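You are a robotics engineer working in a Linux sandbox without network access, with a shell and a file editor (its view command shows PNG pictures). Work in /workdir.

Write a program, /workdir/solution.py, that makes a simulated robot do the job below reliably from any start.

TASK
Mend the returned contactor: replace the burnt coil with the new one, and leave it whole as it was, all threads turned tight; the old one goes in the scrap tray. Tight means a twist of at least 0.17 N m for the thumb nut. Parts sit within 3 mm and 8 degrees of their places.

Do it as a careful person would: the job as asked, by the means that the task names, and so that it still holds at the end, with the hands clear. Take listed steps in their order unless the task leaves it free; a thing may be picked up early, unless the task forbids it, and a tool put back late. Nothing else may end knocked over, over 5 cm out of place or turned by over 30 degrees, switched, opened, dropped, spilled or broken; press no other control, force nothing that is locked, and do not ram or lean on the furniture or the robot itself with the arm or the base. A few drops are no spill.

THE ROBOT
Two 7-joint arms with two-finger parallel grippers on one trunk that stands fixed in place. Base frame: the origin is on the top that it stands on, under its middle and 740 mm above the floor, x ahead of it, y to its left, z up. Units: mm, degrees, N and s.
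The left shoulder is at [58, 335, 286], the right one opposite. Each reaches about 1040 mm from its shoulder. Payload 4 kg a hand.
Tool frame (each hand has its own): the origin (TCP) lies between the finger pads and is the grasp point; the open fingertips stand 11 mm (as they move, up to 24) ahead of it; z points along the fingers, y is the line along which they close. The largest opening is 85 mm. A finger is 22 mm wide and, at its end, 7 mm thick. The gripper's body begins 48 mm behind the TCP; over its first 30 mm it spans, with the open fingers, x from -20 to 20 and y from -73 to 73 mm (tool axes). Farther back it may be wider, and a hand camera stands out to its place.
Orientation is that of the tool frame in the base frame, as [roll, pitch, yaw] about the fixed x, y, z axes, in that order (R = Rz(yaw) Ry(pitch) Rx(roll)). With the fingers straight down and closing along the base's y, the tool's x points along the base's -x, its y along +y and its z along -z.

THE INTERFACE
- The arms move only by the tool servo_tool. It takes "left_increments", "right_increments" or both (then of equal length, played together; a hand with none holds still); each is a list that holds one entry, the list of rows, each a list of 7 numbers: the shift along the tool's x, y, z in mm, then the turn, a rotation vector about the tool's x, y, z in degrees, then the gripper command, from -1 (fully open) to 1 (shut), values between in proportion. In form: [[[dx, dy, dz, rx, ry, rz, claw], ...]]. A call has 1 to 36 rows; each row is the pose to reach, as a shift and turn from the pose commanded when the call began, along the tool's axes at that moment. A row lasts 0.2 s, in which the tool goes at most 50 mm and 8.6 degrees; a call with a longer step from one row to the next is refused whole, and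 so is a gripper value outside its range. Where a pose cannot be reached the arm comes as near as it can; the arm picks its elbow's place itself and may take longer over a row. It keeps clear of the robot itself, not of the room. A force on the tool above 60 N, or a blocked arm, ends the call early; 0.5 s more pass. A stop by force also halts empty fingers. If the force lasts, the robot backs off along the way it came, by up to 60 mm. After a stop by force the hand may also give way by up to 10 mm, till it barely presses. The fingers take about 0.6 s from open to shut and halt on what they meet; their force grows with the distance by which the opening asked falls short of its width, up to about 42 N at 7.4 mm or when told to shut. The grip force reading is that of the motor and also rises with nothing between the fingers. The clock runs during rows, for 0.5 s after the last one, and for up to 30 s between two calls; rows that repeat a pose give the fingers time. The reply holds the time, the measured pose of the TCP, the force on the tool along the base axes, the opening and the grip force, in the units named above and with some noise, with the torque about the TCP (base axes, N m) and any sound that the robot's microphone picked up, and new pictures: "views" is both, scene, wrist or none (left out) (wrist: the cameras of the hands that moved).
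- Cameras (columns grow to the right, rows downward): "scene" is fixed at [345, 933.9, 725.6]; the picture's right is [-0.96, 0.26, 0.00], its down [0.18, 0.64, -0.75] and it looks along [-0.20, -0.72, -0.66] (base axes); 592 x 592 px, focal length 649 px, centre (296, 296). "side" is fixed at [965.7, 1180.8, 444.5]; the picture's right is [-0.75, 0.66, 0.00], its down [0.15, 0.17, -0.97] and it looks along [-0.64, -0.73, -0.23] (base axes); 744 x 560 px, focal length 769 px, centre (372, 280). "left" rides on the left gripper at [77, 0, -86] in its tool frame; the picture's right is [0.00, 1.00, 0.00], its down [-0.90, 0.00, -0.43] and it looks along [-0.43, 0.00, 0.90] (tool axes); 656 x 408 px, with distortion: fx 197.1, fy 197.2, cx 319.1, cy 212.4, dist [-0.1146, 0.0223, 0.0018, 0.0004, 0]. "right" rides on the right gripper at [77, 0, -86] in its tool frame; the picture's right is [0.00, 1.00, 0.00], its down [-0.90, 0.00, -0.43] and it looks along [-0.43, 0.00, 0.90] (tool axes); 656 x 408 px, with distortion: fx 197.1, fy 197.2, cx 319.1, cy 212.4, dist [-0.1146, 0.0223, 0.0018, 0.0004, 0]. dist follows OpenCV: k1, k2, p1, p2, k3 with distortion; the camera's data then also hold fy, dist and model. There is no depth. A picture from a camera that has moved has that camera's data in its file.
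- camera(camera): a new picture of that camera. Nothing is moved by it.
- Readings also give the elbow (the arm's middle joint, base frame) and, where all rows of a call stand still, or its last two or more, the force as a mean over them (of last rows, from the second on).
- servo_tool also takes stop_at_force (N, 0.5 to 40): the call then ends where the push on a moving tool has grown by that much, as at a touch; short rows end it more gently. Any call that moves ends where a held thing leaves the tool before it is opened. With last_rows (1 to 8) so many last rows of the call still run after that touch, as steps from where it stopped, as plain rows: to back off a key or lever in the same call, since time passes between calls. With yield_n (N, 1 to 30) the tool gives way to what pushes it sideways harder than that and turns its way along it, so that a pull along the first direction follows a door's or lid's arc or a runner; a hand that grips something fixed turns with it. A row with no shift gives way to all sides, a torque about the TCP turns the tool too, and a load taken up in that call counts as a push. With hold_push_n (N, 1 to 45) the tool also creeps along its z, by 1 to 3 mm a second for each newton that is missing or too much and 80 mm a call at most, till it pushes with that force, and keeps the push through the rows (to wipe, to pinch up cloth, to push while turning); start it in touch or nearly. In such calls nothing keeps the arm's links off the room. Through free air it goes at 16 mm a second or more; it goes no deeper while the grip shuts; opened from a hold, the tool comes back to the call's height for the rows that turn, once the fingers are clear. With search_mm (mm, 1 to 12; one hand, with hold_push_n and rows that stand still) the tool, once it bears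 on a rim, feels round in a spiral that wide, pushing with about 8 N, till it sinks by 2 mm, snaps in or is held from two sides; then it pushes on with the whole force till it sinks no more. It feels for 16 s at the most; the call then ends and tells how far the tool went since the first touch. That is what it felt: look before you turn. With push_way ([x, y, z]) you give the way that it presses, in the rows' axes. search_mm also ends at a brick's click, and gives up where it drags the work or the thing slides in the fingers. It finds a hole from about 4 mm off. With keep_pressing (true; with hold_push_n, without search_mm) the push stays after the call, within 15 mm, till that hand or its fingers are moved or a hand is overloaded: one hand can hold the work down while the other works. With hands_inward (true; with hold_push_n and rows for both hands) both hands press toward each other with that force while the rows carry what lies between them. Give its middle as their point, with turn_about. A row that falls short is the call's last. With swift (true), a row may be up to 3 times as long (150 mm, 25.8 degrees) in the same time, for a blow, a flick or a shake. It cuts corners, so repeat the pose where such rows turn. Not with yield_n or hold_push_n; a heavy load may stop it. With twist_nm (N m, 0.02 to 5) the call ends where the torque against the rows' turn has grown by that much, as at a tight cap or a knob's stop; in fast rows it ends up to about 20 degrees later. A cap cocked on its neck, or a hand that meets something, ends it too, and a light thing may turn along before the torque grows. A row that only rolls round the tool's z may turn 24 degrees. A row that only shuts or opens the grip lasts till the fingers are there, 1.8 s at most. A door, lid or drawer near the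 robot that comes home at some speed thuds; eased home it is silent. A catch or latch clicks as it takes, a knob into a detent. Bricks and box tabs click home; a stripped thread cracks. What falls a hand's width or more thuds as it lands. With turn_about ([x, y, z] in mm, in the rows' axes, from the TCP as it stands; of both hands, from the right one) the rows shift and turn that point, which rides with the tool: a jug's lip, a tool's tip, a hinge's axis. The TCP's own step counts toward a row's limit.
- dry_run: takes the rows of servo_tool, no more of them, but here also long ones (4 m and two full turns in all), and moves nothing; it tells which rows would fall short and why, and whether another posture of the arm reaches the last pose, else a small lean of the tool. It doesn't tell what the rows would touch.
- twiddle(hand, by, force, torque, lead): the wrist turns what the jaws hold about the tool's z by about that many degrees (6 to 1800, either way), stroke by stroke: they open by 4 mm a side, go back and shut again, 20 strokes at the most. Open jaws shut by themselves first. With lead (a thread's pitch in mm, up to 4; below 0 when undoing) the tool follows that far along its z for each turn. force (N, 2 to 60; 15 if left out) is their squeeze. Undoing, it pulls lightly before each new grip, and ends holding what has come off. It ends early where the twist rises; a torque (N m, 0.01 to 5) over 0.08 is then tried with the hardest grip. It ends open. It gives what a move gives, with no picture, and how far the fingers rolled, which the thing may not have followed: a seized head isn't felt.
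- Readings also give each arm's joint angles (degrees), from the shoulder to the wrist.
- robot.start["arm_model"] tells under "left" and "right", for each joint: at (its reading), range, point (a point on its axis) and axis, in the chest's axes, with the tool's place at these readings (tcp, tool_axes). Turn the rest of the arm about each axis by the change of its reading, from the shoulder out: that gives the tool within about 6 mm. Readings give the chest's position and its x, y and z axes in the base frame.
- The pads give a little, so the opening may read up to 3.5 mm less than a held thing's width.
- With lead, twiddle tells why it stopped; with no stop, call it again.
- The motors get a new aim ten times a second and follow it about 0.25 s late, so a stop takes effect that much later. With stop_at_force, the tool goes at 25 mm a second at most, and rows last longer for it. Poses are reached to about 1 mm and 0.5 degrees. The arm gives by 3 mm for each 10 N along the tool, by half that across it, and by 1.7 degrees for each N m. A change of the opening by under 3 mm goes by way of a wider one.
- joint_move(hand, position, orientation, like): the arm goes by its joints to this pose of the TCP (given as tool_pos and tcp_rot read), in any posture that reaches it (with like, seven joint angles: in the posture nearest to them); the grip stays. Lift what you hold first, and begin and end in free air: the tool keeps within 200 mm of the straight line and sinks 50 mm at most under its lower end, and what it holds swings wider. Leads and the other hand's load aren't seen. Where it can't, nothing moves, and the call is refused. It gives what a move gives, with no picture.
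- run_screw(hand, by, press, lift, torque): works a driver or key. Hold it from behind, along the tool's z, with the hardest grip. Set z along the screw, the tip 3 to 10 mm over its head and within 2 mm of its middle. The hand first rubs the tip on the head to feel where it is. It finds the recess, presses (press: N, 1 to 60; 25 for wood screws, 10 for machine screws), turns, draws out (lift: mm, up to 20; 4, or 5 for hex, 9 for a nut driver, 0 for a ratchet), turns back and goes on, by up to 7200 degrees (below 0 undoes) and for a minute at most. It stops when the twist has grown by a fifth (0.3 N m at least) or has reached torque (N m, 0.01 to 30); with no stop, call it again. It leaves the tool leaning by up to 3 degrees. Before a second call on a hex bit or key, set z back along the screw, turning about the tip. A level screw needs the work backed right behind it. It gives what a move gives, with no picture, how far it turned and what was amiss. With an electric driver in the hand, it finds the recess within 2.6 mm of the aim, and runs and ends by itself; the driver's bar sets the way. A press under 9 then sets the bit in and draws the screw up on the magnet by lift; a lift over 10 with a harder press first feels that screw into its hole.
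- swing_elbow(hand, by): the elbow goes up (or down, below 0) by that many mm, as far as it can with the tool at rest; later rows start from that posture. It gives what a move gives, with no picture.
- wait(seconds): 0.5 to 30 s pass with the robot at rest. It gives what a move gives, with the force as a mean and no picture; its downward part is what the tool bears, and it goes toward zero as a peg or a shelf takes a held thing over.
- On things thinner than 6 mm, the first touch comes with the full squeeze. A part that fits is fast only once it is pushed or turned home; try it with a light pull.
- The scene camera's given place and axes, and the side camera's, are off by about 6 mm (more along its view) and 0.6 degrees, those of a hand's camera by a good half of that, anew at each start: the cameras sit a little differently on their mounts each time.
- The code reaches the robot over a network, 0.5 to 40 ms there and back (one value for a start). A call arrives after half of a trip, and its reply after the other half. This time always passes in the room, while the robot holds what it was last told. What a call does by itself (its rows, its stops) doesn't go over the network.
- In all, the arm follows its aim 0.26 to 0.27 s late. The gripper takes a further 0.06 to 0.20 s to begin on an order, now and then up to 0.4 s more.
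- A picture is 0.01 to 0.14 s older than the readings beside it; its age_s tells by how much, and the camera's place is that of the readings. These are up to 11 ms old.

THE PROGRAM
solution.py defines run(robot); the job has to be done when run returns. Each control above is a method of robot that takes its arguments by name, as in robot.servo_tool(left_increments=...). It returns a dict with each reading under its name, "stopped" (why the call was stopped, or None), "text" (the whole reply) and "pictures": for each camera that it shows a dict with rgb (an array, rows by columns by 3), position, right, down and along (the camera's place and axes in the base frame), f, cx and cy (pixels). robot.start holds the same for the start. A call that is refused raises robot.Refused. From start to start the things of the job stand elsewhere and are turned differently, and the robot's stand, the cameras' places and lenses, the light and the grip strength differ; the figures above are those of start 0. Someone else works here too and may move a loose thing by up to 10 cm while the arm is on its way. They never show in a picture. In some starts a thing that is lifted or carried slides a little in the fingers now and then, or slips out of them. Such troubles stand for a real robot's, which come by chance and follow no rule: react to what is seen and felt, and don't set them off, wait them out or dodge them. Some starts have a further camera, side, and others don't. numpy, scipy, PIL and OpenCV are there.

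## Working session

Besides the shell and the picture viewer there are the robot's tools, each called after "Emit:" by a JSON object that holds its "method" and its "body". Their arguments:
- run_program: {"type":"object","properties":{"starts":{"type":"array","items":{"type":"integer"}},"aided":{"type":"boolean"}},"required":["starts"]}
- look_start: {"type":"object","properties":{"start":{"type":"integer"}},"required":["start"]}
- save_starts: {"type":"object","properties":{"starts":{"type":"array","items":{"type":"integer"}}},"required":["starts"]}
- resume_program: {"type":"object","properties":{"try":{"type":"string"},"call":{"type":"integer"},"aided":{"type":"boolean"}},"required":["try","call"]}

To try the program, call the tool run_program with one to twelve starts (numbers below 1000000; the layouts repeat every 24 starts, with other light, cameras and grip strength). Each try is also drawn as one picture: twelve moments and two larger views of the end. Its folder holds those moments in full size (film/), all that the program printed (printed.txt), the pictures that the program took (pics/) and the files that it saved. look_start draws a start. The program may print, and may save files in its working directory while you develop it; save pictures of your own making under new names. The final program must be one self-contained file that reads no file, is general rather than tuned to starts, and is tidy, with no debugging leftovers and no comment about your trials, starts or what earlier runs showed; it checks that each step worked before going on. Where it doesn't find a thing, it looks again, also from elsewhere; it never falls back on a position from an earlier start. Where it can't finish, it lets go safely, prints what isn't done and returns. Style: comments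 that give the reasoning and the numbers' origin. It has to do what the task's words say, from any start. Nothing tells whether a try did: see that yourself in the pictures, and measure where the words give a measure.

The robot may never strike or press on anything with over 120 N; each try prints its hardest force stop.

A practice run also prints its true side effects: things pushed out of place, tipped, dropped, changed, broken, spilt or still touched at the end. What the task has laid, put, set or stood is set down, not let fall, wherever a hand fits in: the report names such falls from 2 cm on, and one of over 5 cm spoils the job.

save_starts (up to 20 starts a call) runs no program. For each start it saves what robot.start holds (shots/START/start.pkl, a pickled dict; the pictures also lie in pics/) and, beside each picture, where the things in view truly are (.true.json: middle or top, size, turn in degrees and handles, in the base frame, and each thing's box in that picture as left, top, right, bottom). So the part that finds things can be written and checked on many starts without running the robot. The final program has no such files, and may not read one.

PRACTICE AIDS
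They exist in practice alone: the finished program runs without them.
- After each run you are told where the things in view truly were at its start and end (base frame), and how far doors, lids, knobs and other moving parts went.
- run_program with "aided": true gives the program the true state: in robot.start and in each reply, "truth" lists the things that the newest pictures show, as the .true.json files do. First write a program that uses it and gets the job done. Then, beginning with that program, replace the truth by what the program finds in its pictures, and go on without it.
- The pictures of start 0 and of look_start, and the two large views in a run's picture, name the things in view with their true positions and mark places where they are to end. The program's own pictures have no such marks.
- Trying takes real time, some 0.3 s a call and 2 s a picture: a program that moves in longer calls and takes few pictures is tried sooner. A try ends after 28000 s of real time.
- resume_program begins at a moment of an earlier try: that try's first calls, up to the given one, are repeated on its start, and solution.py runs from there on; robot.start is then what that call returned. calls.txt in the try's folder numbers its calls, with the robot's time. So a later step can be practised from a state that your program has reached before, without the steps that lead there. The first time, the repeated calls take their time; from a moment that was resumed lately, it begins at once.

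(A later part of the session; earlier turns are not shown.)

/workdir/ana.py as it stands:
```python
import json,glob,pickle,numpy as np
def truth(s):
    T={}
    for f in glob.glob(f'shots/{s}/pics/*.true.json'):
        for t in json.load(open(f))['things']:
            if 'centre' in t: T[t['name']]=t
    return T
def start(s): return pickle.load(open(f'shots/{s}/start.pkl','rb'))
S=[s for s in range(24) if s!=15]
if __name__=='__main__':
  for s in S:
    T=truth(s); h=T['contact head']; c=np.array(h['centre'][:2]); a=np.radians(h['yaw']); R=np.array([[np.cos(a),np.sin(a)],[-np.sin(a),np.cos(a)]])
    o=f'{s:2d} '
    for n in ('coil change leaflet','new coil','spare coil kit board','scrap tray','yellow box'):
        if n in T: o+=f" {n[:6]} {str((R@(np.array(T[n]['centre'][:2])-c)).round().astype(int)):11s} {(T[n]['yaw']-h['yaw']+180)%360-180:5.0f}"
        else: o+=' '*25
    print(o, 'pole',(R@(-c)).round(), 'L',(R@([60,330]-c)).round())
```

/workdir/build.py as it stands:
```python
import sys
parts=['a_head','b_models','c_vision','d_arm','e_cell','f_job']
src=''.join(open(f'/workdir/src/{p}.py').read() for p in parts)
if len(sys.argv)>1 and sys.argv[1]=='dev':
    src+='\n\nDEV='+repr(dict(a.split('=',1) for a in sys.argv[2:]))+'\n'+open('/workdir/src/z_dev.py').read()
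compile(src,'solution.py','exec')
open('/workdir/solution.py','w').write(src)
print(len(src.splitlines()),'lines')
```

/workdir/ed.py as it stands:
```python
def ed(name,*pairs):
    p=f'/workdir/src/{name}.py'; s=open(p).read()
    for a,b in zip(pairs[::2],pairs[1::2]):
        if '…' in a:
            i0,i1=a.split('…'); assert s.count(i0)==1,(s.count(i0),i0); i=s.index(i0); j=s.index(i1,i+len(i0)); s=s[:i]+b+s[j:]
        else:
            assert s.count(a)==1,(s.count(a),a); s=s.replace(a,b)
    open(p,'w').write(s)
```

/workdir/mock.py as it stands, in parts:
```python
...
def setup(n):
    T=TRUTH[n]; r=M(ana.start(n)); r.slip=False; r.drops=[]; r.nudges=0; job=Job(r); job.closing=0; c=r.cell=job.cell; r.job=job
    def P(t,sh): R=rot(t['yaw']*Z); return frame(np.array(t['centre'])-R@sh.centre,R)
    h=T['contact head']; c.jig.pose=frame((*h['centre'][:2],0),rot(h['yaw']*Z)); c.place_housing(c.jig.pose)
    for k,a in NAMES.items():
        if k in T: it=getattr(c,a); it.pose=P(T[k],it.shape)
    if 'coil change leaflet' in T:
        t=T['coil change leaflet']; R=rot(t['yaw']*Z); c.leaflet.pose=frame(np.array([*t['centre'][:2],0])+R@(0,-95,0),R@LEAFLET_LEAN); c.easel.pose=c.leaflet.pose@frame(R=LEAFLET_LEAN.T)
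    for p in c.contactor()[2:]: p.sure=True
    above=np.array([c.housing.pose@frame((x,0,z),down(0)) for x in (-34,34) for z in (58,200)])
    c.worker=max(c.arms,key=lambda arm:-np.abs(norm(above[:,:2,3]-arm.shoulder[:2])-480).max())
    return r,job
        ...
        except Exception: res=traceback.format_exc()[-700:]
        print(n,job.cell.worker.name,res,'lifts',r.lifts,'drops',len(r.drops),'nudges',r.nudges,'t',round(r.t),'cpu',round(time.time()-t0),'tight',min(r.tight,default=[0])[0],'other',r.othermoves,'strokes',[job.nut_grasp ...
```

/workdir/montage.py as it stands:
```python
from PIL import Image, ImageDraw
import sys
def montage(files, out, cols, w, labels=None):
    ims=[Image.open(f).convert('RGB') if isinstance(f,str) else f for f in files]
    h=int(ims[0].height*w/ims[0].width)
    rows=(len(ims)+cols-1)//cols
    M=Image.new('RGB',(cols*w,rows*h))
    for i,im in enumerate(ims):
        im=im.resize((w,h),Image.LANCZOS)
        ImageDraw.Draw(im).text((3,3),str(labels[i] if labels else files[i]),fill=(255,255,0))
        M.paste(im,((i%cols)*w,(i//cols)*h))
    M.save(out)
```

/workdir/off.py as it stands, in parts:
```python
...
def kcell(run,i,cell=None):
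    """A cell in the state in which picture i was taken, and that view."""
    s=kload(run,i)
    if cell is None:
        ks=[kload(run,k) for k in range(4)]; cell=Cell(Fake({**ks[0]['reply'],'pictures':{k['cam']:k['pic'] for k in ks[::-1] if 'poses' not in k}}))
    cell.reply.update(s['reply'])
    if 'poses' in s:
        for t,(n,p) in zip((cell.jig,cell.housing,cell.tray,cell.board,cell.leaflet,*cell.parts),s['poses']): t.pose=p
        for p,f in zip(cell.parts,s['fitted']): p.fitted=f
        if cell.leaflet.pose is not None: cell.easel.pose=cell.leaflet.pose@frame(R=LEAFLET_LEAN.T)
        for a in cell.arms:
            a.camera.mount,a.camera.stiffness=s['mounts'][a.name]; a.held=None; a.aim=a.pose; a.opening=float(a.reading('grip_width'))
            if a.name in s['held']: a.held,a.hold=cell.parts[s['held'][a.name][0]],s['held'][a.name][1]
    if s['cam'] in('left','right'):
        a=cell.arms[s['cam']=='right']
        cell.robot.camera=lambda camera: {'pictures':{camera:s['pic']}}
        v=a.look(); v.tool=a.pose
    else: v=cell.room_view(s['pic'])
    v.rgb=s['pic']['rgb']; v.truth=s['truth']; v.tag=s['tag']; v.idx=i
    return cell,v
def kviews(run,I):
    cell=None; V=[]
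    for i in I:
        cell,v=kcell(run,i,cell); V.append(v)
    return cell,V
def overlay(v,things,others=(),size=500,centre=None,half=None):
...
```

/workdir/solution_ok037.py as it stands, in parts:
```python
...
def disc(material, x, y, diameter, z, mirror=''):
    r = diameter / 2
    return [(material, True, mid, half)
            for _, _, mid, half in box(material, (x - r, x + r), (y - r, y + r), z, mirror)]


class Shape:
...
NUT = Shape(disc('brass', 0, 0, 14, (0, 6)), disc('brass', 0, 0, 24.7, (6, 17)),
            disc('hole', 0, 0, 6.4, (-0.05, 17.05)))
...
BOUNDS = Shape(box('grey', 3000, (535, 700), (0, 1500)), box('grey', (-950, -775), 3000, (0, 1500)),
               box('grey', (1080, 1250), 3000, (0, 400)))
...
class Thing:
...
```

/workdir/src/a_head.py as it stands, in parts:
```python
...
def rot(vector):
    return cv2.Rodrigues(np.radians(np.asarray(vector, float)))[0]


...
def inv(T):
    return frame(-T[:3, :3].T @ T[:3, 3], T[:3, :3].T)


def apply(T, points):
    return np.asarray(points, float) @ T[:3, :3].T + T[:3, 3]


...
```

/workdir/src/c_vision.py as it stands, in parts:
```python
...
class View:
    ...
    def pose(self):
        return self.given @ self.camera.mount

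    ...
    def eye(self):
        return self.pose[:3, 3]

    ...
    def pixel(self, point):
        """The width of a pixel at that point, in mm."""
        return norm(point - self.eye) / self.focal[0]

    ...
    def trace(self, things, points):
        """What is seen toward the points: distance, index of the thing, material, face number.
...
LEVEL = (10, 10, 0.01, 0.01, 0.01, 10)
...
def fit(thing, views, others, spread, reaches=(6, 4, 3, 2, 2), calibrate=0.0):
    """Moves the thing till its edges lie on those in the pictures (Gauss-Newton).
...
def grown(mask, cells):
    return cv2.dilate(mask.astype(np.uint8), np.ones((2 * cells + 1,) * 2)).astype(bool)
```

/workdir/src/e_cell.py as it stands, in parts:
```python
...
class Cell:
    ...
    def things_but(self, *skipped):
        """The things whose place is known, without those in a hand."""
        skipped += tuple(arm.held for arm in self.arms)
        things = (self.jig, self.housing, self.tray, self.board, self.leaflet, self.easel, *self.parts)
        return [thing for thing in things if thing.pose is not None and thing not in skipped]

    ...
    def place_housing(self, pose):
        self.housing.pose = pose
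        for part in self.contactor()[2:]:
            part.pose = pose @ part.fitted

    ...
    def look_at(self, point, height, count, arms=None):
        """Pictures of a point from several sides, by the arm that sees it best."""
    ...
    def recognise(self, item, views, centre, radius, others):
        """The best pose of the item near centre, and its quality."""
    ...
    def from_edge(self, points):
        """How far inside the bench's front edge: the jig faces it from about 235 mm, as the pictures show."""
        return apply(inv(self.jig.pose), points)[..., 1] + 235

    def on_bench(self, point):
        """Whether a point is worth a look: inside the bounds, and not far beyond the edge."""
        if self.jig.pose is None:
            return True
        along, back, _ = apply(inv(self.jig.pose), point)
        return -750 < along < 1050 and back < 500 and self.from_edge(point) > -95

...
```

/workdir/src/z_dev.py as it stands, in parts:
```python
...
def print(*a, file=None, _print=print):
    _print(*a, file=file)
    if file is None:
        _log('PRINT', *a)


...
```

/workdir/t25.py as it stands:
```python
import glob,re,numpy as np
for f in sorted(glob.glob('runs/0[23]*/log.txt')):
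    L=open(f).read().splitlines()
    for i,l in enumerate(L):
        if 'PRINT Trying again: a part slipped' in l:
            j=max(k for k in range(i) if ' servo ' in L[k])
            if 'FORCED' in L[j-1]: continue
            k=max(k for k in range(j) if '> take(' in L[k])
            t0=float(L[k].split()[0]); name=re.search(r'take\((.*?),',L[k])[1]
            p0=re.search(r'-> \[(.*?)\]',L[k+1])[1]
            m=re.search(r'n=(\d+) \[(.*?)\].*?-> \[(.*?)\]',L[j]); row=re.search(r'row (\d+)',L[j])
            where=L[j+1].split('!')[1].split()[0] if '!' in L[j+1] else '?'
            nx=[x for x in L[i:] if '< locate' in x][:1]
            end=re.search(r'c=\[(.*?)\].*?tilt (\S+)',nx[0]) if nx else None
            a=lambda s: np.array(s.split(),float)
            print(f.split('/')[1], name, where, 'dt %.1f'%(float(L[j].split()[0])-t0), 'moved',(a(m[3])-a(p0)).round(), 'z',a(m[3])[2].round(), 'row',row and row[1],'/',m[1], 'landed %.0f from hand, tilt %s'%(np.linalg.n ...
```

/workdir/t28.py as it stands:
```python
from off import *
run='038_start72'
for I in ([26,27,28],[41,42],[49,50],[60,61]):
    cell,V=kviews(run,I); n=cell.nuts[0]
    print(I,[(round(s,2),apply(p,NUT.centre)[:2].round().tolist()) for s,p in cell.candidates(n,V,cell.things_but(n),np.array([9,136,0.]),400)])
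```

```bash
cd /workdir && cat > e6.py <<'EOF'
from ed import ed
ed('c_vision',
'''    def trace(self, things, points):
        """What is seen toward the points: distance, index of the thing, material, face number.

        The robot's own parts count as things past the end of the list."""
''','''    def trace(self, things, points, robot=True):
        """What is seen toward the points: distance, index of the thing, material, face number.

        The robot's own parts count as things past the end of the list."""
''',
'''        for index, thing in enumerate([*things, *self.near]):
''','''        for index, thing in enumerate([*things, *self.near * robot]):
''',
'''        _, owner, behind, _ = view.trace(others, points)
        colour = colour_of''','''        _, owner, behind, _ = view.trace(others, points, robot=False)
        colour = colour_of''',
'''        # The robot is white, grey and black, so only bright colours can be told from it.
        robot = grown(owner >= len(others), 2)
''','''        # The robot's model is a little too large. Where it stands, only warm colours are sure not to be its own.
        robot = grown(view.trace([], points)[1] >= 0, 2)
''')
ed('e_cell',
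'''        self.overview = []    # the pictures of the first look round
''','''        self.overview = []    # the pictures of the first look round
        self.bench = None     # the jig's pose as first found, which tells how the bench stands
''',
'''        return [Thing('bounds', BOUNDS, self.jig.pose)] * (self.jig.pose is not None)
''','''        return [] if self.bench is None else [Thing('bounds', BOUNDS, self.bench)]
''',
'''        return apply(inv(self.jig.pose), points)[..., 1] + 235
''','''        return apply(inv(self.bench), points)[..., 1] + 235
''',
'''        """Whether a point is worth a look: inside the bounds, and not far beyond the edge."""
        if self.jig.pose is None:
            return True
        along, back, _ = apply(inv(self.jig.pose), point)
        return -750 < along < 1050 and back < 500 and self.from_edge(point) > -95
''','''        """Whether a point is worth a look: inside the bounds, and not far beyond the edge."""
        if self.bench is None:
            return True
        along, back, _ = apply(inv(self.bench), point)
        return -750 < along < 1050 and back < 500 and self.from_edge(point) > -20
''',
'''            views = self.look_at(place, 220, 2) if self.on_bench(place) else []
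''','''            place += max(0, -self.from_edge(place)) * self.bench[:3, 1] * (self.from_edge(place) > -100)
            views = self.look_at(place, 220, 2) if self.on_bench(place) else []
''',
'''            place = origin + self.jig.pose[:3, :3] @ rot(turn * Z) @ (distance * X)
''','''            place = origin + self.bench[:3, :3] @ rot(turn * Z) @ (distance * X)
''',
'''        fit(whole, views, [], LEVEL)
        self.jig.pose = whole.pose
''','''        fit(whole, views, [], LEVEL)
        self.bench = self.jig.pose = whole.pose
''')
ed('f_job','''        places, reach = apply(cell.jig.pose, local) * (1, 1, 0), norm''','''        places, reach = apply(cell.bench, local) * (1, 1, 0), norm''')
EOF
python3 e6.py && python3 - <<'EOF'
import re
s=open('/workdir/mock.py').read()
s=s.replace("c.place_housing(c.jig.pose)","c.bench=c.jig.pose; c.place_housing(c.jig.pose)").replace("min(r.tight,default=[0])[0]","min([t[0] for t in r.tight],default=0)")
open('/workdir/mock.py','w').write(s)
s=open('/workdir/off.py').read()
s=s.replace("        for p,f in zip(cell.parts,s['fitted'])","        cell.bench=cell.jig.pose\n        for p,f in zip(cell.parts,s['fitted'])")
open('/workdir/off.py','w').write(s)
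from ed import ed
ed('e_cell','''            place += max(0, -self.from_edge(place)) * self.bench[:3, 1] * (self.from_edge(place) > -100)
''','''            place += np.clip(-self.from_edge(place), 0, 100) * self.bench[:3, 1]    # back over the edge, if near
''')
EOF
grep -n "jig" src/x_resume.py; python3 t28.py | sed 's/np.float64//g'; OMP_NUM_THREADS=1 python3 mock.py 1,2,3,4,5 > m1.txt 2>&1 &  OMP_NUM_THREADS=1 python3 mock.py 6,7,8,9,10 > m2.txt 2>&1; wait; cat m1.txt m2.txt | sed -E 's/drops 0 nudges 0 //; s/strokes \[[^]]*\] //' | cut -c1-160
```

```text
15:    for t, (n, p) in zip((cell.jig, cell.housing, cell.tray, cell.board, cell.leaflet, *cell.parts), s['poses']): t.pose = p
[26, 27, 28] [((1.55), [-0.0, 47.0]), ((0.83), [356.0, -93.0]), ((0.83), [354.0, -69.0]), ((0.47), [136.0, 205.0]), ((0.42), [52.0, -63.0]), ((0.27), [38.0, -91.0]), ((0.1), [62.0, 290.0]), ((-0.76), [70.0, -115.0])]
[41, 42] [((0.34), [80.0, -112.0]), ((0.18), [132.0, 495.0]), ((0.16), [264.0, 481.0]), ((0.11), [240.0, 463.0]), ((0.02), [348.0, -224.0]), ((0.02), [318.0, 561.0]), ((0.02), [347.0, -209.0]), ((-0.3), [220.0, 440.0])]
[49, 50] [((1.61), [354.0, -39.0]), ((1.48), [2.0, 47.0]), ((0.66), [219.0, 446.0]), ((0.64), [219.0, 446.0]), ((0.57), [228.0, 452.0]), ((0.44), [280.0, 492.0]), ((0.25), [80.0, -105.0]), ((0.01), [181.0, 218.0])]
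[60, 61] [((0.73), [129.0, 185.0]), ((0.71), [0.0, 48.0]), ((0.44), [268.0, 520.0]), ((0.24), [258.0, 471.0]), ((0.2), [53.0, -120.0]), ((0.11), [186.0, 422.0]), ((0.03), [58.0, -101.0]), ((0.0), [32.0, 239.0])]
1 left ok lifts 10 t 575 cpu 4 tight 25.5 other 3 {} edge [185, 235, 235, 235, 235] len 2828 h [137, 274, 137, 130, 137]
2 left ok lifts 11 t 682 cpu 16 tight 4.6 other 24 {} edge [115, 115, 235, 235, 106] len 3206 h [137, 154, 132, 246, 177]
3 left ok lifts 10 t 575 cpu 4 tight 90.8 other 2 {} edge [185, 235, 215, 231, 116] len 3353 h [162, 137, 137, 130, 137]
4 right ok lifts 11 t 603 cpu 6 tight -3.0 other 13 {} edge [185, 235, 235, 195, 235] len 2861 h [137, 137, 137, 130, 137]
5 left ok lifts 11 t 622 cpu 15 tight 4.8 other 4 {} edge [115, 231, 235, 160, 81] len 2573 h [137, 277, 132, 130, 132]
6 left ok lifts 10 t 577 cpu 4 tight 35.9 other 3 {} edge [185, 235, 215, 212, 164] len 3003 h [162, 204, 137, 130, 137]
7 left ok lifts 10 t 561 cpu 4 tight 109.5 other 2 {} edge [185, 235, 235, 235, 235] len 3028 h [137, 137, 137, 130, 132]
8 right ok lifts 11 t 645 cpu 9 tight -2.9 other 22 {} edge [185, 235, 235, 187, 234] len 3603 h [137, 274, 340, 130, 180]
9 left ok lifts 10 t 576 cpu 4 tight 43.0 other 2 {} edge [185, 235, 235, 235, 119] len 3033 h [137, 204, 137, 130, 137]
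10 right ok lifts 11 t 604 cpu 7 tight -3.0 other 10 {} edge [185, 235, 235, 206, 235] len 2837 h [137, 137, 137, 130, 137]
```

```bash
cd /workdir && sed -i 's/^    for t, (n, p) in zip((cell.jig, cell.housing, cell.tray, cell.board, cell.leaflet, \*cell.parts), s\[.poses.\]): t.pose = p/&\n    cell.bench = cell.jig.pose/' src/x_resume.py && cat > t29.py <<'EOF'
from off import *
run='038_start72'
cell,V=kviews(run,[23,24,25]); n=[k for k in cell.nuts if k.fitted is None][0]
print([ (t['centre'],t['yaw'],t['tilt']) for t in V[0].truth if t['name']=='thumb nut'])
pose,score=cell.recognise(n,V,np.array([0,47,10.]),35,cell.things_but(n)); print(score,apply(pose,NUT.centre),pose[:3,2])
foot=Thing('foot',Shape(disc('grey',0,0,100,(0,70))),np.eye(4))
ims=[]
for v in V:
    v.near=[]
    ims.append(overlay(v,[foot,Thing('n',NUT,pose)],size=420,centre=np.array([0,20,25.]),half=85/v.pixel(np.zeros(3))))
montage(ims,'/workdir/pics/m.png',3,420,['']*3)
EOF
python3 t29.py
```

```text
[([110.0, 141.0, 110.0], 90.0, 0), ([-1.0, 47.0, 11.0], -118.0, 52)]
1.186267067615342 [-0.8 47.3 10.8] [ 0.5 -0.5  0.7]
```

View /workdir/pics/m.png

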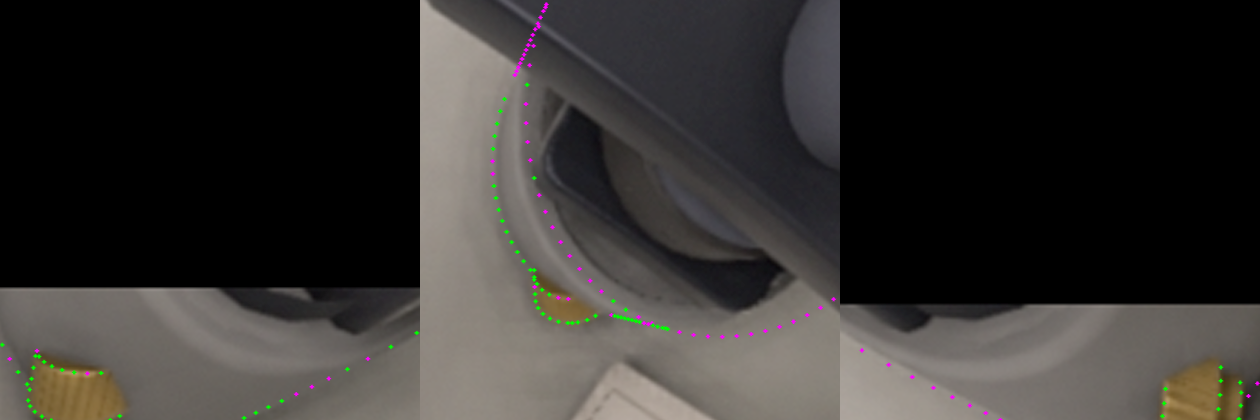

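```bash
cd /workdir && python3 build.py dev limit=5000
```

```text
2502 lines
```

Emit:
{"method": "run_program", "body": {"starts": [96,97,98,99,100,101,103,104,105,106,107,114], "aided": true}}

```text
start 96: the program ran to its end; ended at 1119 s after 496 calls; force stops 0; side effects: none; picture: runs/039_start96/film.png
truly, at the start (base frame, mm): new coil middle [68.0, -102.0, 22.0], turned 25.0 degrees; contact head middle [110.0, 175.0, 79.0], turned 90.0 degrees; thumb nut middle [110.0, 141.0, 110.0], turned 90.0 degrees; thumb nut middle [110.0, 209.0, 110.0], turned 90.0 degrees; burnt coil middle [112.0, 175.0, 42.0], turned 90.0 degrees; scrap tray top [191.0, 510.0, 4.0], turned 127.0 degrees; scrap tray middle [191.0, 510.0, 15.0], turned 127.0 degrees; magnet housing middle [110.0, 175.0, 62.0], turned 90.0 degrees; spare coil kit board middle [145.0, -133.0, 4.0], turned 85.0 degrees; repair jig middle [110.0, 175.0, 9.0], turned 90.0 degrees
truly, at the end (base frame, mm): new coil middle [112.0, 175.0, 42.0], turned 90.0 degrees; contact head middle [110.0, 174.0, 79.0], turned 89.0 degrees; thumb nut middle [110.0, 141.0, 110.0], turned -37.0 degrees; thumb nut middle [110.0, 209.0, 110.0], turned 19.0 degrees; burnt coil middle [201.0, 492.0, 21.0], turned -88.0 degrees; scrap tray top [191.0, 510.0, 4.0], turned 127.0 degrees; magnet housing middle [110.0, 175.0, 62.0], turned 89.0 degrees; repair jig middle [110.0, 175.0, 9.0], turned 90.0 degrees; coil change leaflet middle [-119.0, 270.0, 133.0], turned 89.0 degrees; spare coil kit board middle [145.0, -133.0, 4.0], turned 85.0 degrees; yellow box middle [-50.0, 655.0, 8.0], turned 91.0 degrees; scrap tray middle [191.0, 510.0, 15.0], turned 127.0 degrees
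Trying again: the thumb nut slipped out of the fingers.
Trying again: the armature slipped out of the fingers.
Trying again: the armature slipped out of the fingers.
The contactor is mended.

start 97: the program ran to its end; ended at 855 s after 373 calls; force stops 0; side effects: none; picture: runs/039_start97/film.png
truly, at the start (base frame, mm): new coil middle [480.0, 492.0, 17.0], turned -78.0 degrees; contact head middle [364.0, 378.0, 79.0], turned -135.0 degrees; thumb nut middle [388.0, 402.0, 110.0], turned -135.0 degrees; thumb nut middle [340.0, 354.0, 110.0], turned -135.0 degrees; burnt coil middle [363.0, 379.0, 42.0], turned -135.0 degrees; scrap tray top [130.0, 132.0, 4.0], turned -138.0 degrees; coil change leaflet middle [564.0, 235.0, 133.0], turned -141.0 degrees; magnet housing middle [364.0, 378.0, 62.0], turned -135.0 degrees; repair jig middle [364.0, 378.0, 9.0], turned -135.0 degrees; scrap tray middle [130.0, 132.0, 15.0], turned -138.0 degrees; yellow box middle [138.0, -74.0, 8.0], turned -134.0 degrees; spare coil kit board middle [558.0, 639.0, 4.0], turned -131.0 degrees
truly, at the end (base frame, mm): new coil middle [363.0, 380.0, 42.0], turned -136.0 degrees; contact head middle [364.0, 379.0, 79.0], turned -136.0 degrees; thumb nut middle [389.0, 402.0, 110.0], turned 168.0 degrees; thumb nut middle [340.0, 355.0, 110.0], turned -161.0 degrees; burnt coil middle [129.0, 129.0, 21.0], turned 104.0 degrees; scrap tray top [130.0, 132.0, 4.0], turned -138.0 degrees; magnet housing middle [364.0, 378.0, 62.0], turned -136.0 degrees; repair jig middle [364.0, 378.0, 9.0], turned -135.0 degrees; coil change leaflet middle [564.0, 235.0, 133.0], turned -141.0 degrees; spare coil kit board middle [558.0, 639.0, 4.0], turned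 -131.0 degrees; scrap tray middle [130.0, 132.0, 15.0], turned -138.0 degrees
The contactor is mended.

start 98: the program ran to its end; ended at 1580 s after 674 calls; force stops 0; side effects: none; picture: runs/039_start98/film.png
truly, at the start (base frame, mm): new coil middle [153.0, -420.0, 21.0], turned 103.0 degrees; contact head middle [60.0, -175.0, 79.0], turned 90.0 degrees; thumb nut middle [60.0, -209.0, 110.0], turned 90.0 degrees; thumb nut middle [60.0, -141.0, 110.0], turned 90.0 degrees; burnt coil middle [61.0, -175.0, 42.0], turned 90.0 degrees; scrap tray top [51.0, 156.0, 4.0], turned 65.0 degrees; spare coil kit board middle [137.0, -503.0, 4.0], turned 108.0 degrees
truly, at the end (base frame, mm): new coil middle [62.0, -174.0, 42.0], turned 90.0 degrees; contact head middle [60.0, -174.0, 79.0], turned 90.0 degrees; thumb nut middle [60.0, -208.0, 110.0], turned 157.0 degrees; thumb nut middle [60.0, -140.0, 110.0], turned -15.0 degrees; burnt coil middle [54.0, 149.0, 21.0], turned 118.0 degrees; scrap tray top [51.0, 156.0, 4.0], turned 65.0 degrees; magnet housing middle [60.0, -174.0, 62.0], turned 90.0 degrees; repair jig middle [60.0, -175.0, 9.0], turned 90.0 degrees; coil change leaflet middle [-226.0, -208.0, 133.0], turned 105.0 degrees; spare coil kit board middle [137.0, -503.0, 4.0], turned 108.0 degrees; scrap tray middle [51.0, 156.0, 15.0], turned 65.0 degrees
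Trying again: the burnt coil slipped out of the fingers.
Trying again: the armature slipped out of the fingers.
Trying again: the armature slipped out of the fingers.
Trying again: the armature slipped out of the fingers.
The contactor is mended.

start 99: the program ran to its end; ended at 837 s after 380 calls; force stops 0; side effects: none; picture: runs/039_start99/film.png
truly, at the start (base frame, mm): new coil middle [526.0, 711.0, 21.0], turned -151.0 degrees; contact head middle [364.0, 378.0, 79.0], turned -135.0 degrees; thumb nut middle [388.0, 402.0, 110.0], turned -135.0 degrees; thumb nut middle [340.0, 354.0, 110.0], turned -135.0 degrees; burnt coil middle [363.0, 379.0, 42.0], turned -135.0 degrees; scrap tray top [125.0, 140.0, 4.0], turned -124.0 degrees; coil change leaflet middle [569.0, 181.0, 133.0], turned -124.0 degrees; magnet housing middle [364.0, 378.0, 62.0], turned -135.0 degrees; scrap tray middle [125.0, 140.0, 15.0], turned -124.0 degrees; yellow box middle [138.0, -74.0, 8.0], turned -134.0 degrees; repair jig middle [364.0, 378.0, 9.0], turned -135.0 degrees; spare coil kit board middle [558.0, 629.0, 4.0], turned -171.0 degrees
truly, at the end (base frame, mm): new coil middle [363.0, 380.0, 42.0], turned -136.0 degrees; contact head middle [364.0, 379.0, 79.0], turned -136.0 degrees; thumb nut middle [388.0, 402.0, 110.0], turned 88.0 degrees; thumb nut middle [340.0, 355.0, 110.0], turned 71.0 degrees; burnt coil middle [124.0, 136.0, 21.0], turned 106.0 degrees; scrap tray top [125.0, 140.0, 4.0], turned -124.0 degrees; magnet housing middle [364.0, 379.0, 62.0], turned -136.0 degrees; repair jig middle [364.0, 378.0, 9.0], turned -135.0 degrees; coil change leaflet middle [569.0, 181.0, 133.0], turned -124.0 degrees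; spare coil kit board middle [558.0, 629.0, 4.0], turned -171.0 degrees; scrap tray middle [125.0, 140.0, 15.0], turned -124.0 degrees
The contactor is mended.

start 100: the program ran to its end; ended at 919 s after 408 calls; force stops 0; side effects: none; picture: runs/039_start100/film.png
truly, at the start (base frame, mm): new coil middle [197.0, 409.0, 17.0], turned 98.0 degrees; contact head middle [140.0, 175.0, 79.0], turned -90.0 degrees; thumb nut middle [140.0, 209.0, 110.0], turned -90.0 degrees; thumb nut middle [140.0, 141.0, 110.0], turned -90.0 degrees; burnt coil middle [138.0, 175.0, 42.0], turned -90.0 degrees; scrap tray top [102.0, -177.0, 4.0], turned -88.0 degrees; coil change leaflet middle [444.0, 205.0, 133.0], turned -78.0 degrees; magnet housing middle [140.0, 175.0, 62.0], turned -90.0 degrees; repair jig middle [140.0, 175.0, 9.0], turned -90.0 degrees
truly, at the end (base frame, mm): new coil middle [139.0, 175.0, 42.0], turned -90.0 degrees; contact head middle [140.0, 175.0, 79.0], turned -91.0 degrees; thumb nut middle [141.0, 209.0, 110.0], turned 122.0 degrees; thumb nut middle [140.0, 141.0, 110.0], turned 115.0 degrees; burnt coil middle [105.0, -173.0, 21.0], turned -120.0 degrees; scrap tray top [102.0, -177.0, 4.0], turned -88.0 degrees; magnet housing middle [140.0, 175.0, 62.0], turned -91.0 degrees; repair jig middle [140.0, 175.0, 9.0], turned -90.0 degrees; coil change leaflet middle [444.0, 205.0, 133.0], turned -78.0 degrees; spare coil kit board middle [53.0, 482.0, 4.0], turned -80.0 degrees; scrap tray middle [102.0, -177.0, 15.0], turned -88.0 degrees
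The contactor is mended.

start 101: the program ran to its end; ended at 1167 s after 515 calls; force stops 0; side effects: none; picture: runs/039_start101/film.png
truly, at the start (base frame, mm): new coil middle [209.0, -444.0, 17.0], turned 90.0 degrees; contact head middle [60.0, -175.0, 79.0], turned 90.0 degrees; thumb nut middle [60.0, -209.0, 110.0], turned 90.0 degrees; thumb nut middle [60.0, -141.0, 110.0], turned 90.0 degrees; burnt coil middle [61.0, -175.0, 42.0], turned 90.0 degrees; scrap tray top [134.0, 86.0, 4.0], turned 97.0 degrees
truly, at the end (base frame, mm): new coil middle [62.0, -175.0, 42.0], turned 88.0 degrees; contact head middle [61.0, -175.0, 79.0], turned 89.0 degrees; thumb nut middle [60.0, -209.0, 110.0], turned -177.0 degrees; thumb nut middle [61.0, -141.0, 110.0], turned -39.0 degrees; burnt coil middle [134.0, 86.0, 21.0], turned -30.0 degrees; scrap tray top [134.0, 86.0, 4.0], turned 97.0 degrees; magnet housing middle [60.0, -175.0, 62.0], turned 89.0 degrees; repair jig middle [60.0, -175.0, 9.0], turned 90.0 degrees; coil change leaflet middle [-193.0, -302.0, 133.0], turned 102.0 degrees; scrap tray middle [134.0, 86.0, 15.0], turned 97.0 degrees; spare coil kit board middle [81.0, -517.0, 4.0], turned 125.0 degrees
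Trying again: the new coil slipped out of the fingers.
Trying again: the head slipped out of the fingers.
Trying again: the head does not go in.
The contactor is mended.

start 103: the program ran to its end; ended at 853 s after 385 calls; force stops 0; side effects: none; picture: runs/039_start103/film.png
truly, at the start (base frame, mm): new coil middle [700.0, 673.0, 17.0], turned 164.0 degrees; contact head middle [364.0, 378.0, 79.0], turned -135.0 degrees; thumb nut middle [388.0, 402.0, 110.0], turned -135.0 degrees; thumb nut middle [340.0, 354.0, 110.0], turned -135.0 degrees; burnt coil middle [363.0, 379.0, 42.0], turned -135.0 degrees; scrap tray top [123.0, 130.0, 4.0], turned -157.0 degrees; coil change leaflet middle [591.0, 209.0, 133.0], turned -120.0 degrees; magnet housing middle [364.0, 378.0, 62.0], turned -135.0 degrees; spare coil kit board middle [536.0, 595.0, 4.0], turned -114.0 degrees; yellow box middle [138.0, -74.0, 8.0], turned -134.0 degrees; repair jig middle [364.0, 378.0, 9.0], turned -135.0 degrees; scrap tray middle [123.0, 130.0, 15.0], turned -157.0 degrees
truly, at the end (base frame, mm): new coil middle [363.0, 380.0, 42.0], turned -136.0 degrees; contact head middle [364.0, 378.0, 79.0], turned -136.0 degrees; thumb nut middle [389.0, 402.0, 110.0], turned 76.0 degrees; thumb nut middle [340.0, 355.0, 110.0], turned 78.0 degrees; burnt coil middle [123.0, 127.0, 21.0], turned 103.0 degrees; scrap tray top [123.0, 130.0, 4.0], turned -157.0 degrees; magnet housing middle [364.0, 378.0, 62.0], turned -136.0 degrees; repair jig middle [364.0, 378.0, 9.0], turned -135.0 degrees; coil change leaflet middle [591.0, 209.0, 133.0], turned -120.0 degrees; spare coil kit board middle [536.0, 595.0, 4.0], turned -114.0 degrees;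 scrap tray middle [123.0, 130.0, 15.0], turned -157.0 degrees
The contactor is mended.

start 104: the simulator could not run this start; take another

start 105: the program ran to its end; ended at 1083 s after 490 calls; force stops 0; side effects: none; picture: runs/039_start105/film.png
truly, at the start (base frame, mm): new coil middle [390.0, 566.0, 17.0], turned 53.0 degrees; contact head middle [364.0, 378.0, 79.0], turned -135.0 degrees; thumb nut middle [388.0, 402.0, 110.0], turned -135.0 degrees; thumb nut middle [340.0, 354.0, 110.0], turned -135.0 degrees; burnt coil middle [363.0, 379.0, 42.0], turned -135.0 degrees; scrap tray top [126.0, 114.0, 4.0], turned -130.0 degrees; spare coil kit board middle [541.0, 593.0, 4.0], turned -133.0 degrees; coil change leaflet middle [522.0, 225.0, 133.0], turned -122.0 degrees; magnet housing middle [364.0, 378.0, 62.0], turned -135.0 degrees; repair jig middle [364.0, 378.0, 9.0], turned -135.0 degrees; scrap tray middle [126.0, 114.0, 15.0], turned -130.0 degrees; yellow box middle [138.0, -74.0, 8.0], turned -134.0 degrees
truly, at the end (base frame, mm): new coil middle [362.0, 379.0, 42.0], turned -136.0 degrees; contact head middle [363.0, 378.0, 79.0], turned -136.0 degrees; thumb nut middle [388.0, 402.0, 110.0], turned 48.0 degrees; thumb nut middle [339.0, 354.0, 110.0], turned 110.0 degrees; burnt coil middle [126.0, 107.0, 21.0], turned 106.0 degrees; scrap tray top [126.0, 114.0, 4.0], turned -130.0 degrees; magnet housing middle [364.0, 378.0, 62.0], turned -136.0 degrees; repair jig middle [364.0, 378.0, 9.0], turned -135.0 degrees; coil change leaflet middle [522.0, 225.0, 133.0], turned -122.0 degrees; spare coil kit board middle [541.0, 593.0, 4.0], turned -133.0 degrees
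Trying again: the thumb nut slipped out of the fingers.
Trying again: the armature slipped out of the fingers.
Trying again: the armature slipped out of the fingers.
The contactor is mended.

start 106: the program ran to its end; ended at 929 s after 406 calls; force stops 0; side effects: none; picture: runs/039_start106/film.png
truly, at the start (base frame, mm): new coil middle [197.0, 318.0, 17.0], turned 80.0 degrees; contact head middle [140.0, 175.0, 79.0], turned -90.0 degrees; thumb nut middle [140.0, 209.0, 110.0], turned -90.0 degrees; thumb nut middle [140.0, 141.0, 110.0], turned -90.0 degrees; burnt coil middle [138.0, 175.0, 42.0], turned -90.0 degrees; scrap tray top [58.0, -149.0, 4.0], turned -92.0 degrees; coil change leaflet middle [442.0, 132.0, 133.0], turned -85.0 degrees; magnet housing middle [140.0, 175.0, 62.0], turned -90.0 degrees; repair jig middle [140.0, 175.0, 9.0], turned -90.0 degrees
truly, at the end (base frame, mm): new coil middle [138.0, 175.0, 42.0], turned -91.0 degrees; contact head middle [140.0, 176.0, 79.0], turned -91.0 degrees; thumb nut middle [140.0, 209.0, 110.0], turned 146.0 degrees; thumb nut middle [140.0, 141.0, 110.0], turned 124.0 degrees; burnt coil middle [60.0, -131.0, 21.0], turned -121.0 degrees; scrap tray top [58.0, -149.0, 4.0], turned -92.0 degrees; magnet housing middle [140.0, 175.0, 62.0], turned -91.0 degrees; repair jig middle [140.0, 175.0, 9.0], turned -90.0 degrees; coil change leaflet middle [442.0, 132.0, 133.0], turned -85.0 degrees; spare coil kit board middle [108.0, 465.0, 4.0], turned -74.0 degrees; scrap tray middle [58.0, -149.0, 15.0], turned -92.0 degrees
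The contactor is mended.

start 107: the program ran to its end; ended at 910 s after 402 calls; force stops 0; side effects: none; picture: runs/039_start107/film.png
truly, at the start (base frame, mm): new coil middle [453.0, 435.0, 17.0], turned -6.0 degrees; contact head middle [294.0, 378.0, 79.0], turned -135.0 degrees; thumb nut middle [318.0, 402.0, 110.0], turned -135.0 degrees; thumb nut middle [269.0, 354.0, 110.0], turned -135.0 degrees; burnt coil middle [292.0, 379.0, 42.0], turned -135.0 degrees; scrap tray top [94.0, 170.0, 4.0], turned -141.0 degrees; coil change leaflet middle [522.0, 176.0, 133.0], turned -122.0 degrees; spare coil kit board middle [434.0, 621.0, 4.0], turned -147.0 degrees; magnet housing middle [294.0, 378.0, 62.0], turned -135.0 degrees; repair jig middle [294.0, 378.0, 9.0], turned -135.0 degrees; scrap tray middle [94.0, 170.0, 15.0], turned -141.0 degrees; yellow box middle [67.0, -74.0, 8.0], turned -134.0 degrees
truly, at the end (base frame, mm): new coil middle [293.0, 379.0, 42.0], turned -136.0 degrees; contact head middle [294.0, 378.0, 79.0], turned -136.0 degrees; thumb nut middle [318.0, 402.0, 110.0], turned 84.0 degrees; thumb nut middle [269.0, 354.0, 110.0], turned 85.0 degrees; burnt coil middle [108.0, 170.0, 21.0], turned 134.0 degrees; scrap tray top [94.0, 170.0, 4.0], turned -141.0 degrees; magnet housing middle [294.0, 378.0, 62.0], turned -136.0 degrees; repair jig middle [294.0, 378.0, 9.0], turned -135.0 degrees; coil change leaflet middle [522.0, 176.0, 133.0], turned -122.0 degrees; spare coil kit board middle [434.0, 621.0, 4.0], turned -147.0 degrees; scrap tray middle [94.0, 170.0, 15.0], turned -141.0 degrees
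Trying again: the head slipped out of the fingers.
The contactor is mended.

start 114: the program ran to its end; ended at 665 s after 254 calls; force stops 0; side effects: rw nut on the floor; picture: runs/039_start114/film.png
truly, at the start (base frame, mm): new coil middle [87.0, -91.0, 25.0], turned 64.0 degrees; contact head middle [10.0, 175.0, 79.0], turned 90.0 degrees; thumb nut middle [10.0, 141.0, 110.0], turned 90.0 degrees; thumb nut middle [10.0, 209.0, 110.0], turned 90.0 degrees; burnt coil middle [12.0, 175.0, 42.0], turned 90.0 degrees; scrap tray top [40.0, 490.0, 4.0], turned 96.0 degrees
truly, at the end (base frame, mm): new coil middle [87.0, -91.0, 25.0], turned 64.0 degrees; contact head middle [10.0, 175.0, 79.0], turned 90.0 degrees; thumb nut middle [10.0, 141.0, 110.0], turned 90.0 degrees; thumb nut middle [968.0, 3.0, -729.0], turned -124.0 degrees; burnt coil middle [12.0, 175.0, 42.0], turned 90.0 degrees; scrap tray top [40.0, 490.0, 4.0], turned 96.0 degrees; scrap tray middle [40.0, 490.0, 15.0], turned 96.0 degrees; yellow box middle [-150.0, 655.0, 8.0], turned 91.0 degrees; spare coil kit board middle [57.0, -141.0, 4.0], turned 116.0 degrees; magnet housing middle [10.0, 175.0, 62.0], turned 90.0 degrees; coil change leaflet middle [-261.0, 281.0, 133.0], turned 86.0 degrees; repair jig middle [10.0, 175.0, 9.0], turned 90.0 degrees
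Trying again: the thumb nut slipped out of the fingers.
Stopped: the thumb nut is nowhere to be seen. Not done: lay the nut aside; undo a thumb nut; lay the nut aside; lift off the head; lift out the armature; put the burnt coil in the scrap tray; fit the new coil; fit the armature; fit the head; put on and tighten a thumb nut; put on and tighten a thumb nut.
```

```bash
cd /workdir; grep -nE "= plan|slipped" runs/039_start114/log.txt | sed -E 's/Grasp\((\w+) at [^)]*\)/G(\1)/g; s/ \| err.*dyaw/ dyaw/' | cut -c1-200 | head -4; n=$(grep -n "slipped" runs/039_start114/log.txt | head -1 | cut -d: -f1); sed -n "$((n-3)),$((n))p" runs/039_start114/log.txt | cut -c1-260; sed -i "s/'PRINT Trying again: a part slipped' in l/'PRINT Trying again' in l and 'slipped' in l/; s#runs/0\[23\]\*#runs/03[89]*#" t25.py; python3 t25.py
```

```text
172: 212.9    22c   = plan(thumb nut, aside, G(right)) -> Step(G(right) -> [128.2 154.2   0.1] yaw 119.8 tilt 0.0 last=True) thumb nut: c=[ 11.  209.7 137.6] yaw 89.9 tilt 0.1 dyaw 122.9 true tilt 0 [
176: 218.2    22c   ! set_down Mishap the thumb nut slipped out of the fingers
177: 218.2    22c ! move Mishap the thumb nut slipped out of the fingers
178: 218.2    22c PRINT Trying again: the thumb nut slipped out of the fingers.
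 212.9    22c   > set_down(thumb nut, Step(Grasp(right at [ 0.8  0.6 27.7] y=[ 0.6 -0.8  0. ] z=[ 0.  0. -1.] w=24.7 o=39) -> [128.2 154.2   0.1] yaw 119.8 tilt 0.0 last=True), False)
 215.3    22c     #74 servo l n=7 [110.  -0.   0.   0.   0.   0.]  -> [305.6 755.1 380.3] [180.    0.2  60.2] F [0.6 0.1 0.1] T -0.05 w 85.2 0.1 q [-5 61 94 -2] el14   
 218.2    22c     #75 servo r n=22 [-113.5   62.3   74.2    0.1   -0.1  -29.8]  -> [109.6 144.6 256.9] [-177.8    1.   147. ] F [ 0.5 -0.6 -0.3] T -0.03 w 13.0 0.0 q [23 81 76 72] el42 STOP stopped in row 12 (right hand): the held thing lef  HEARD thud, thud
 218.2    22c   ! set_down Mishap the thumb nut slipped out of the fingers
038_start53 thumb nut set_down dt 12.1 moved [-98.  91.  21.] z 158.0 row 11 / 17 landed 150 from hand, tilt 180.0
038_start53 armature lift dt 4.8 moved [-0. -0. 56.] z 95.0 row 1 / 8 landed 62 from hand, tilt 143.6
039_start101 new coil set_down dt 6.3 moved [ 15. 187.  57.] z 87.0 row 12 / 12 landed 71 from hand, tilt 0.5
039_start101 head lift dt 5.4 moved [ 0. -0. 55.] z 92.0 row 1 / 5 landed 22 from hand, tilt 0.0
039_start105 thumb nut set_down dt 11.6 moved [ 75.  78. -11.] z 124.0 row 13 / 16 landed 52 from hand, tilt 0.0
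039_start105 armature insert dt 9.3 moved [-334. -111.  136.] z 176.0 row 26 / 26 landed 124 from hand, tilt 62.2
039_start105 armature lift dt 3.5 moved [ 1.  0. 56.] z 96.0 row None / 6 landed 26 from hand, tilt 62.2
039_start107 head set_down dt 11.9 moved [354. 156.  -1.] z 90.0 row 28 / 28 landed 52 from hand, tilt 0.2
039_start114 thumb nut set_down dt 11.7 moved [100. -65. 122.] z 257.0 row 12 / 22 
039_start96 thumb nut lift dt 5.5 moved [-0. -1. 20.] z 155.0 row None / 5 landed 64 from hand, tilt 48.5
039_start96 armature lift dt 5.3 moved [ 0.  0. 79.] z 168.0 row 7 / 7 landed 1 from hand, tilt 1.8
039_start96 armature lift dt 3.1 moved [-0.  1. 55.] z 95.0 row None / 6 landed 35 from hand, tilt 62.2
039_start98 burnt coil lift dt 6.1 moved [ -1.  -0. 105.] z 162.0 row 9 / 9 landed 2 from hand, tilt 5.5
039_start98 armature lift dt 3.1 moved [ 0.  0. 54.] z 95.0 row None / 6 landed 33 from hand, tilt 62.2
039_start98 armature lift dt 3.2 moved [ 0. -1. 50.] z 80.0 row 6 / 6 landed 1 from hand, tilt 62.2
039_start98 armature lift dt 4.7 moved [ 1.  1. 54.] z 95.0 row 6 / 6 landed 15 from hand, tilt 62.2
```

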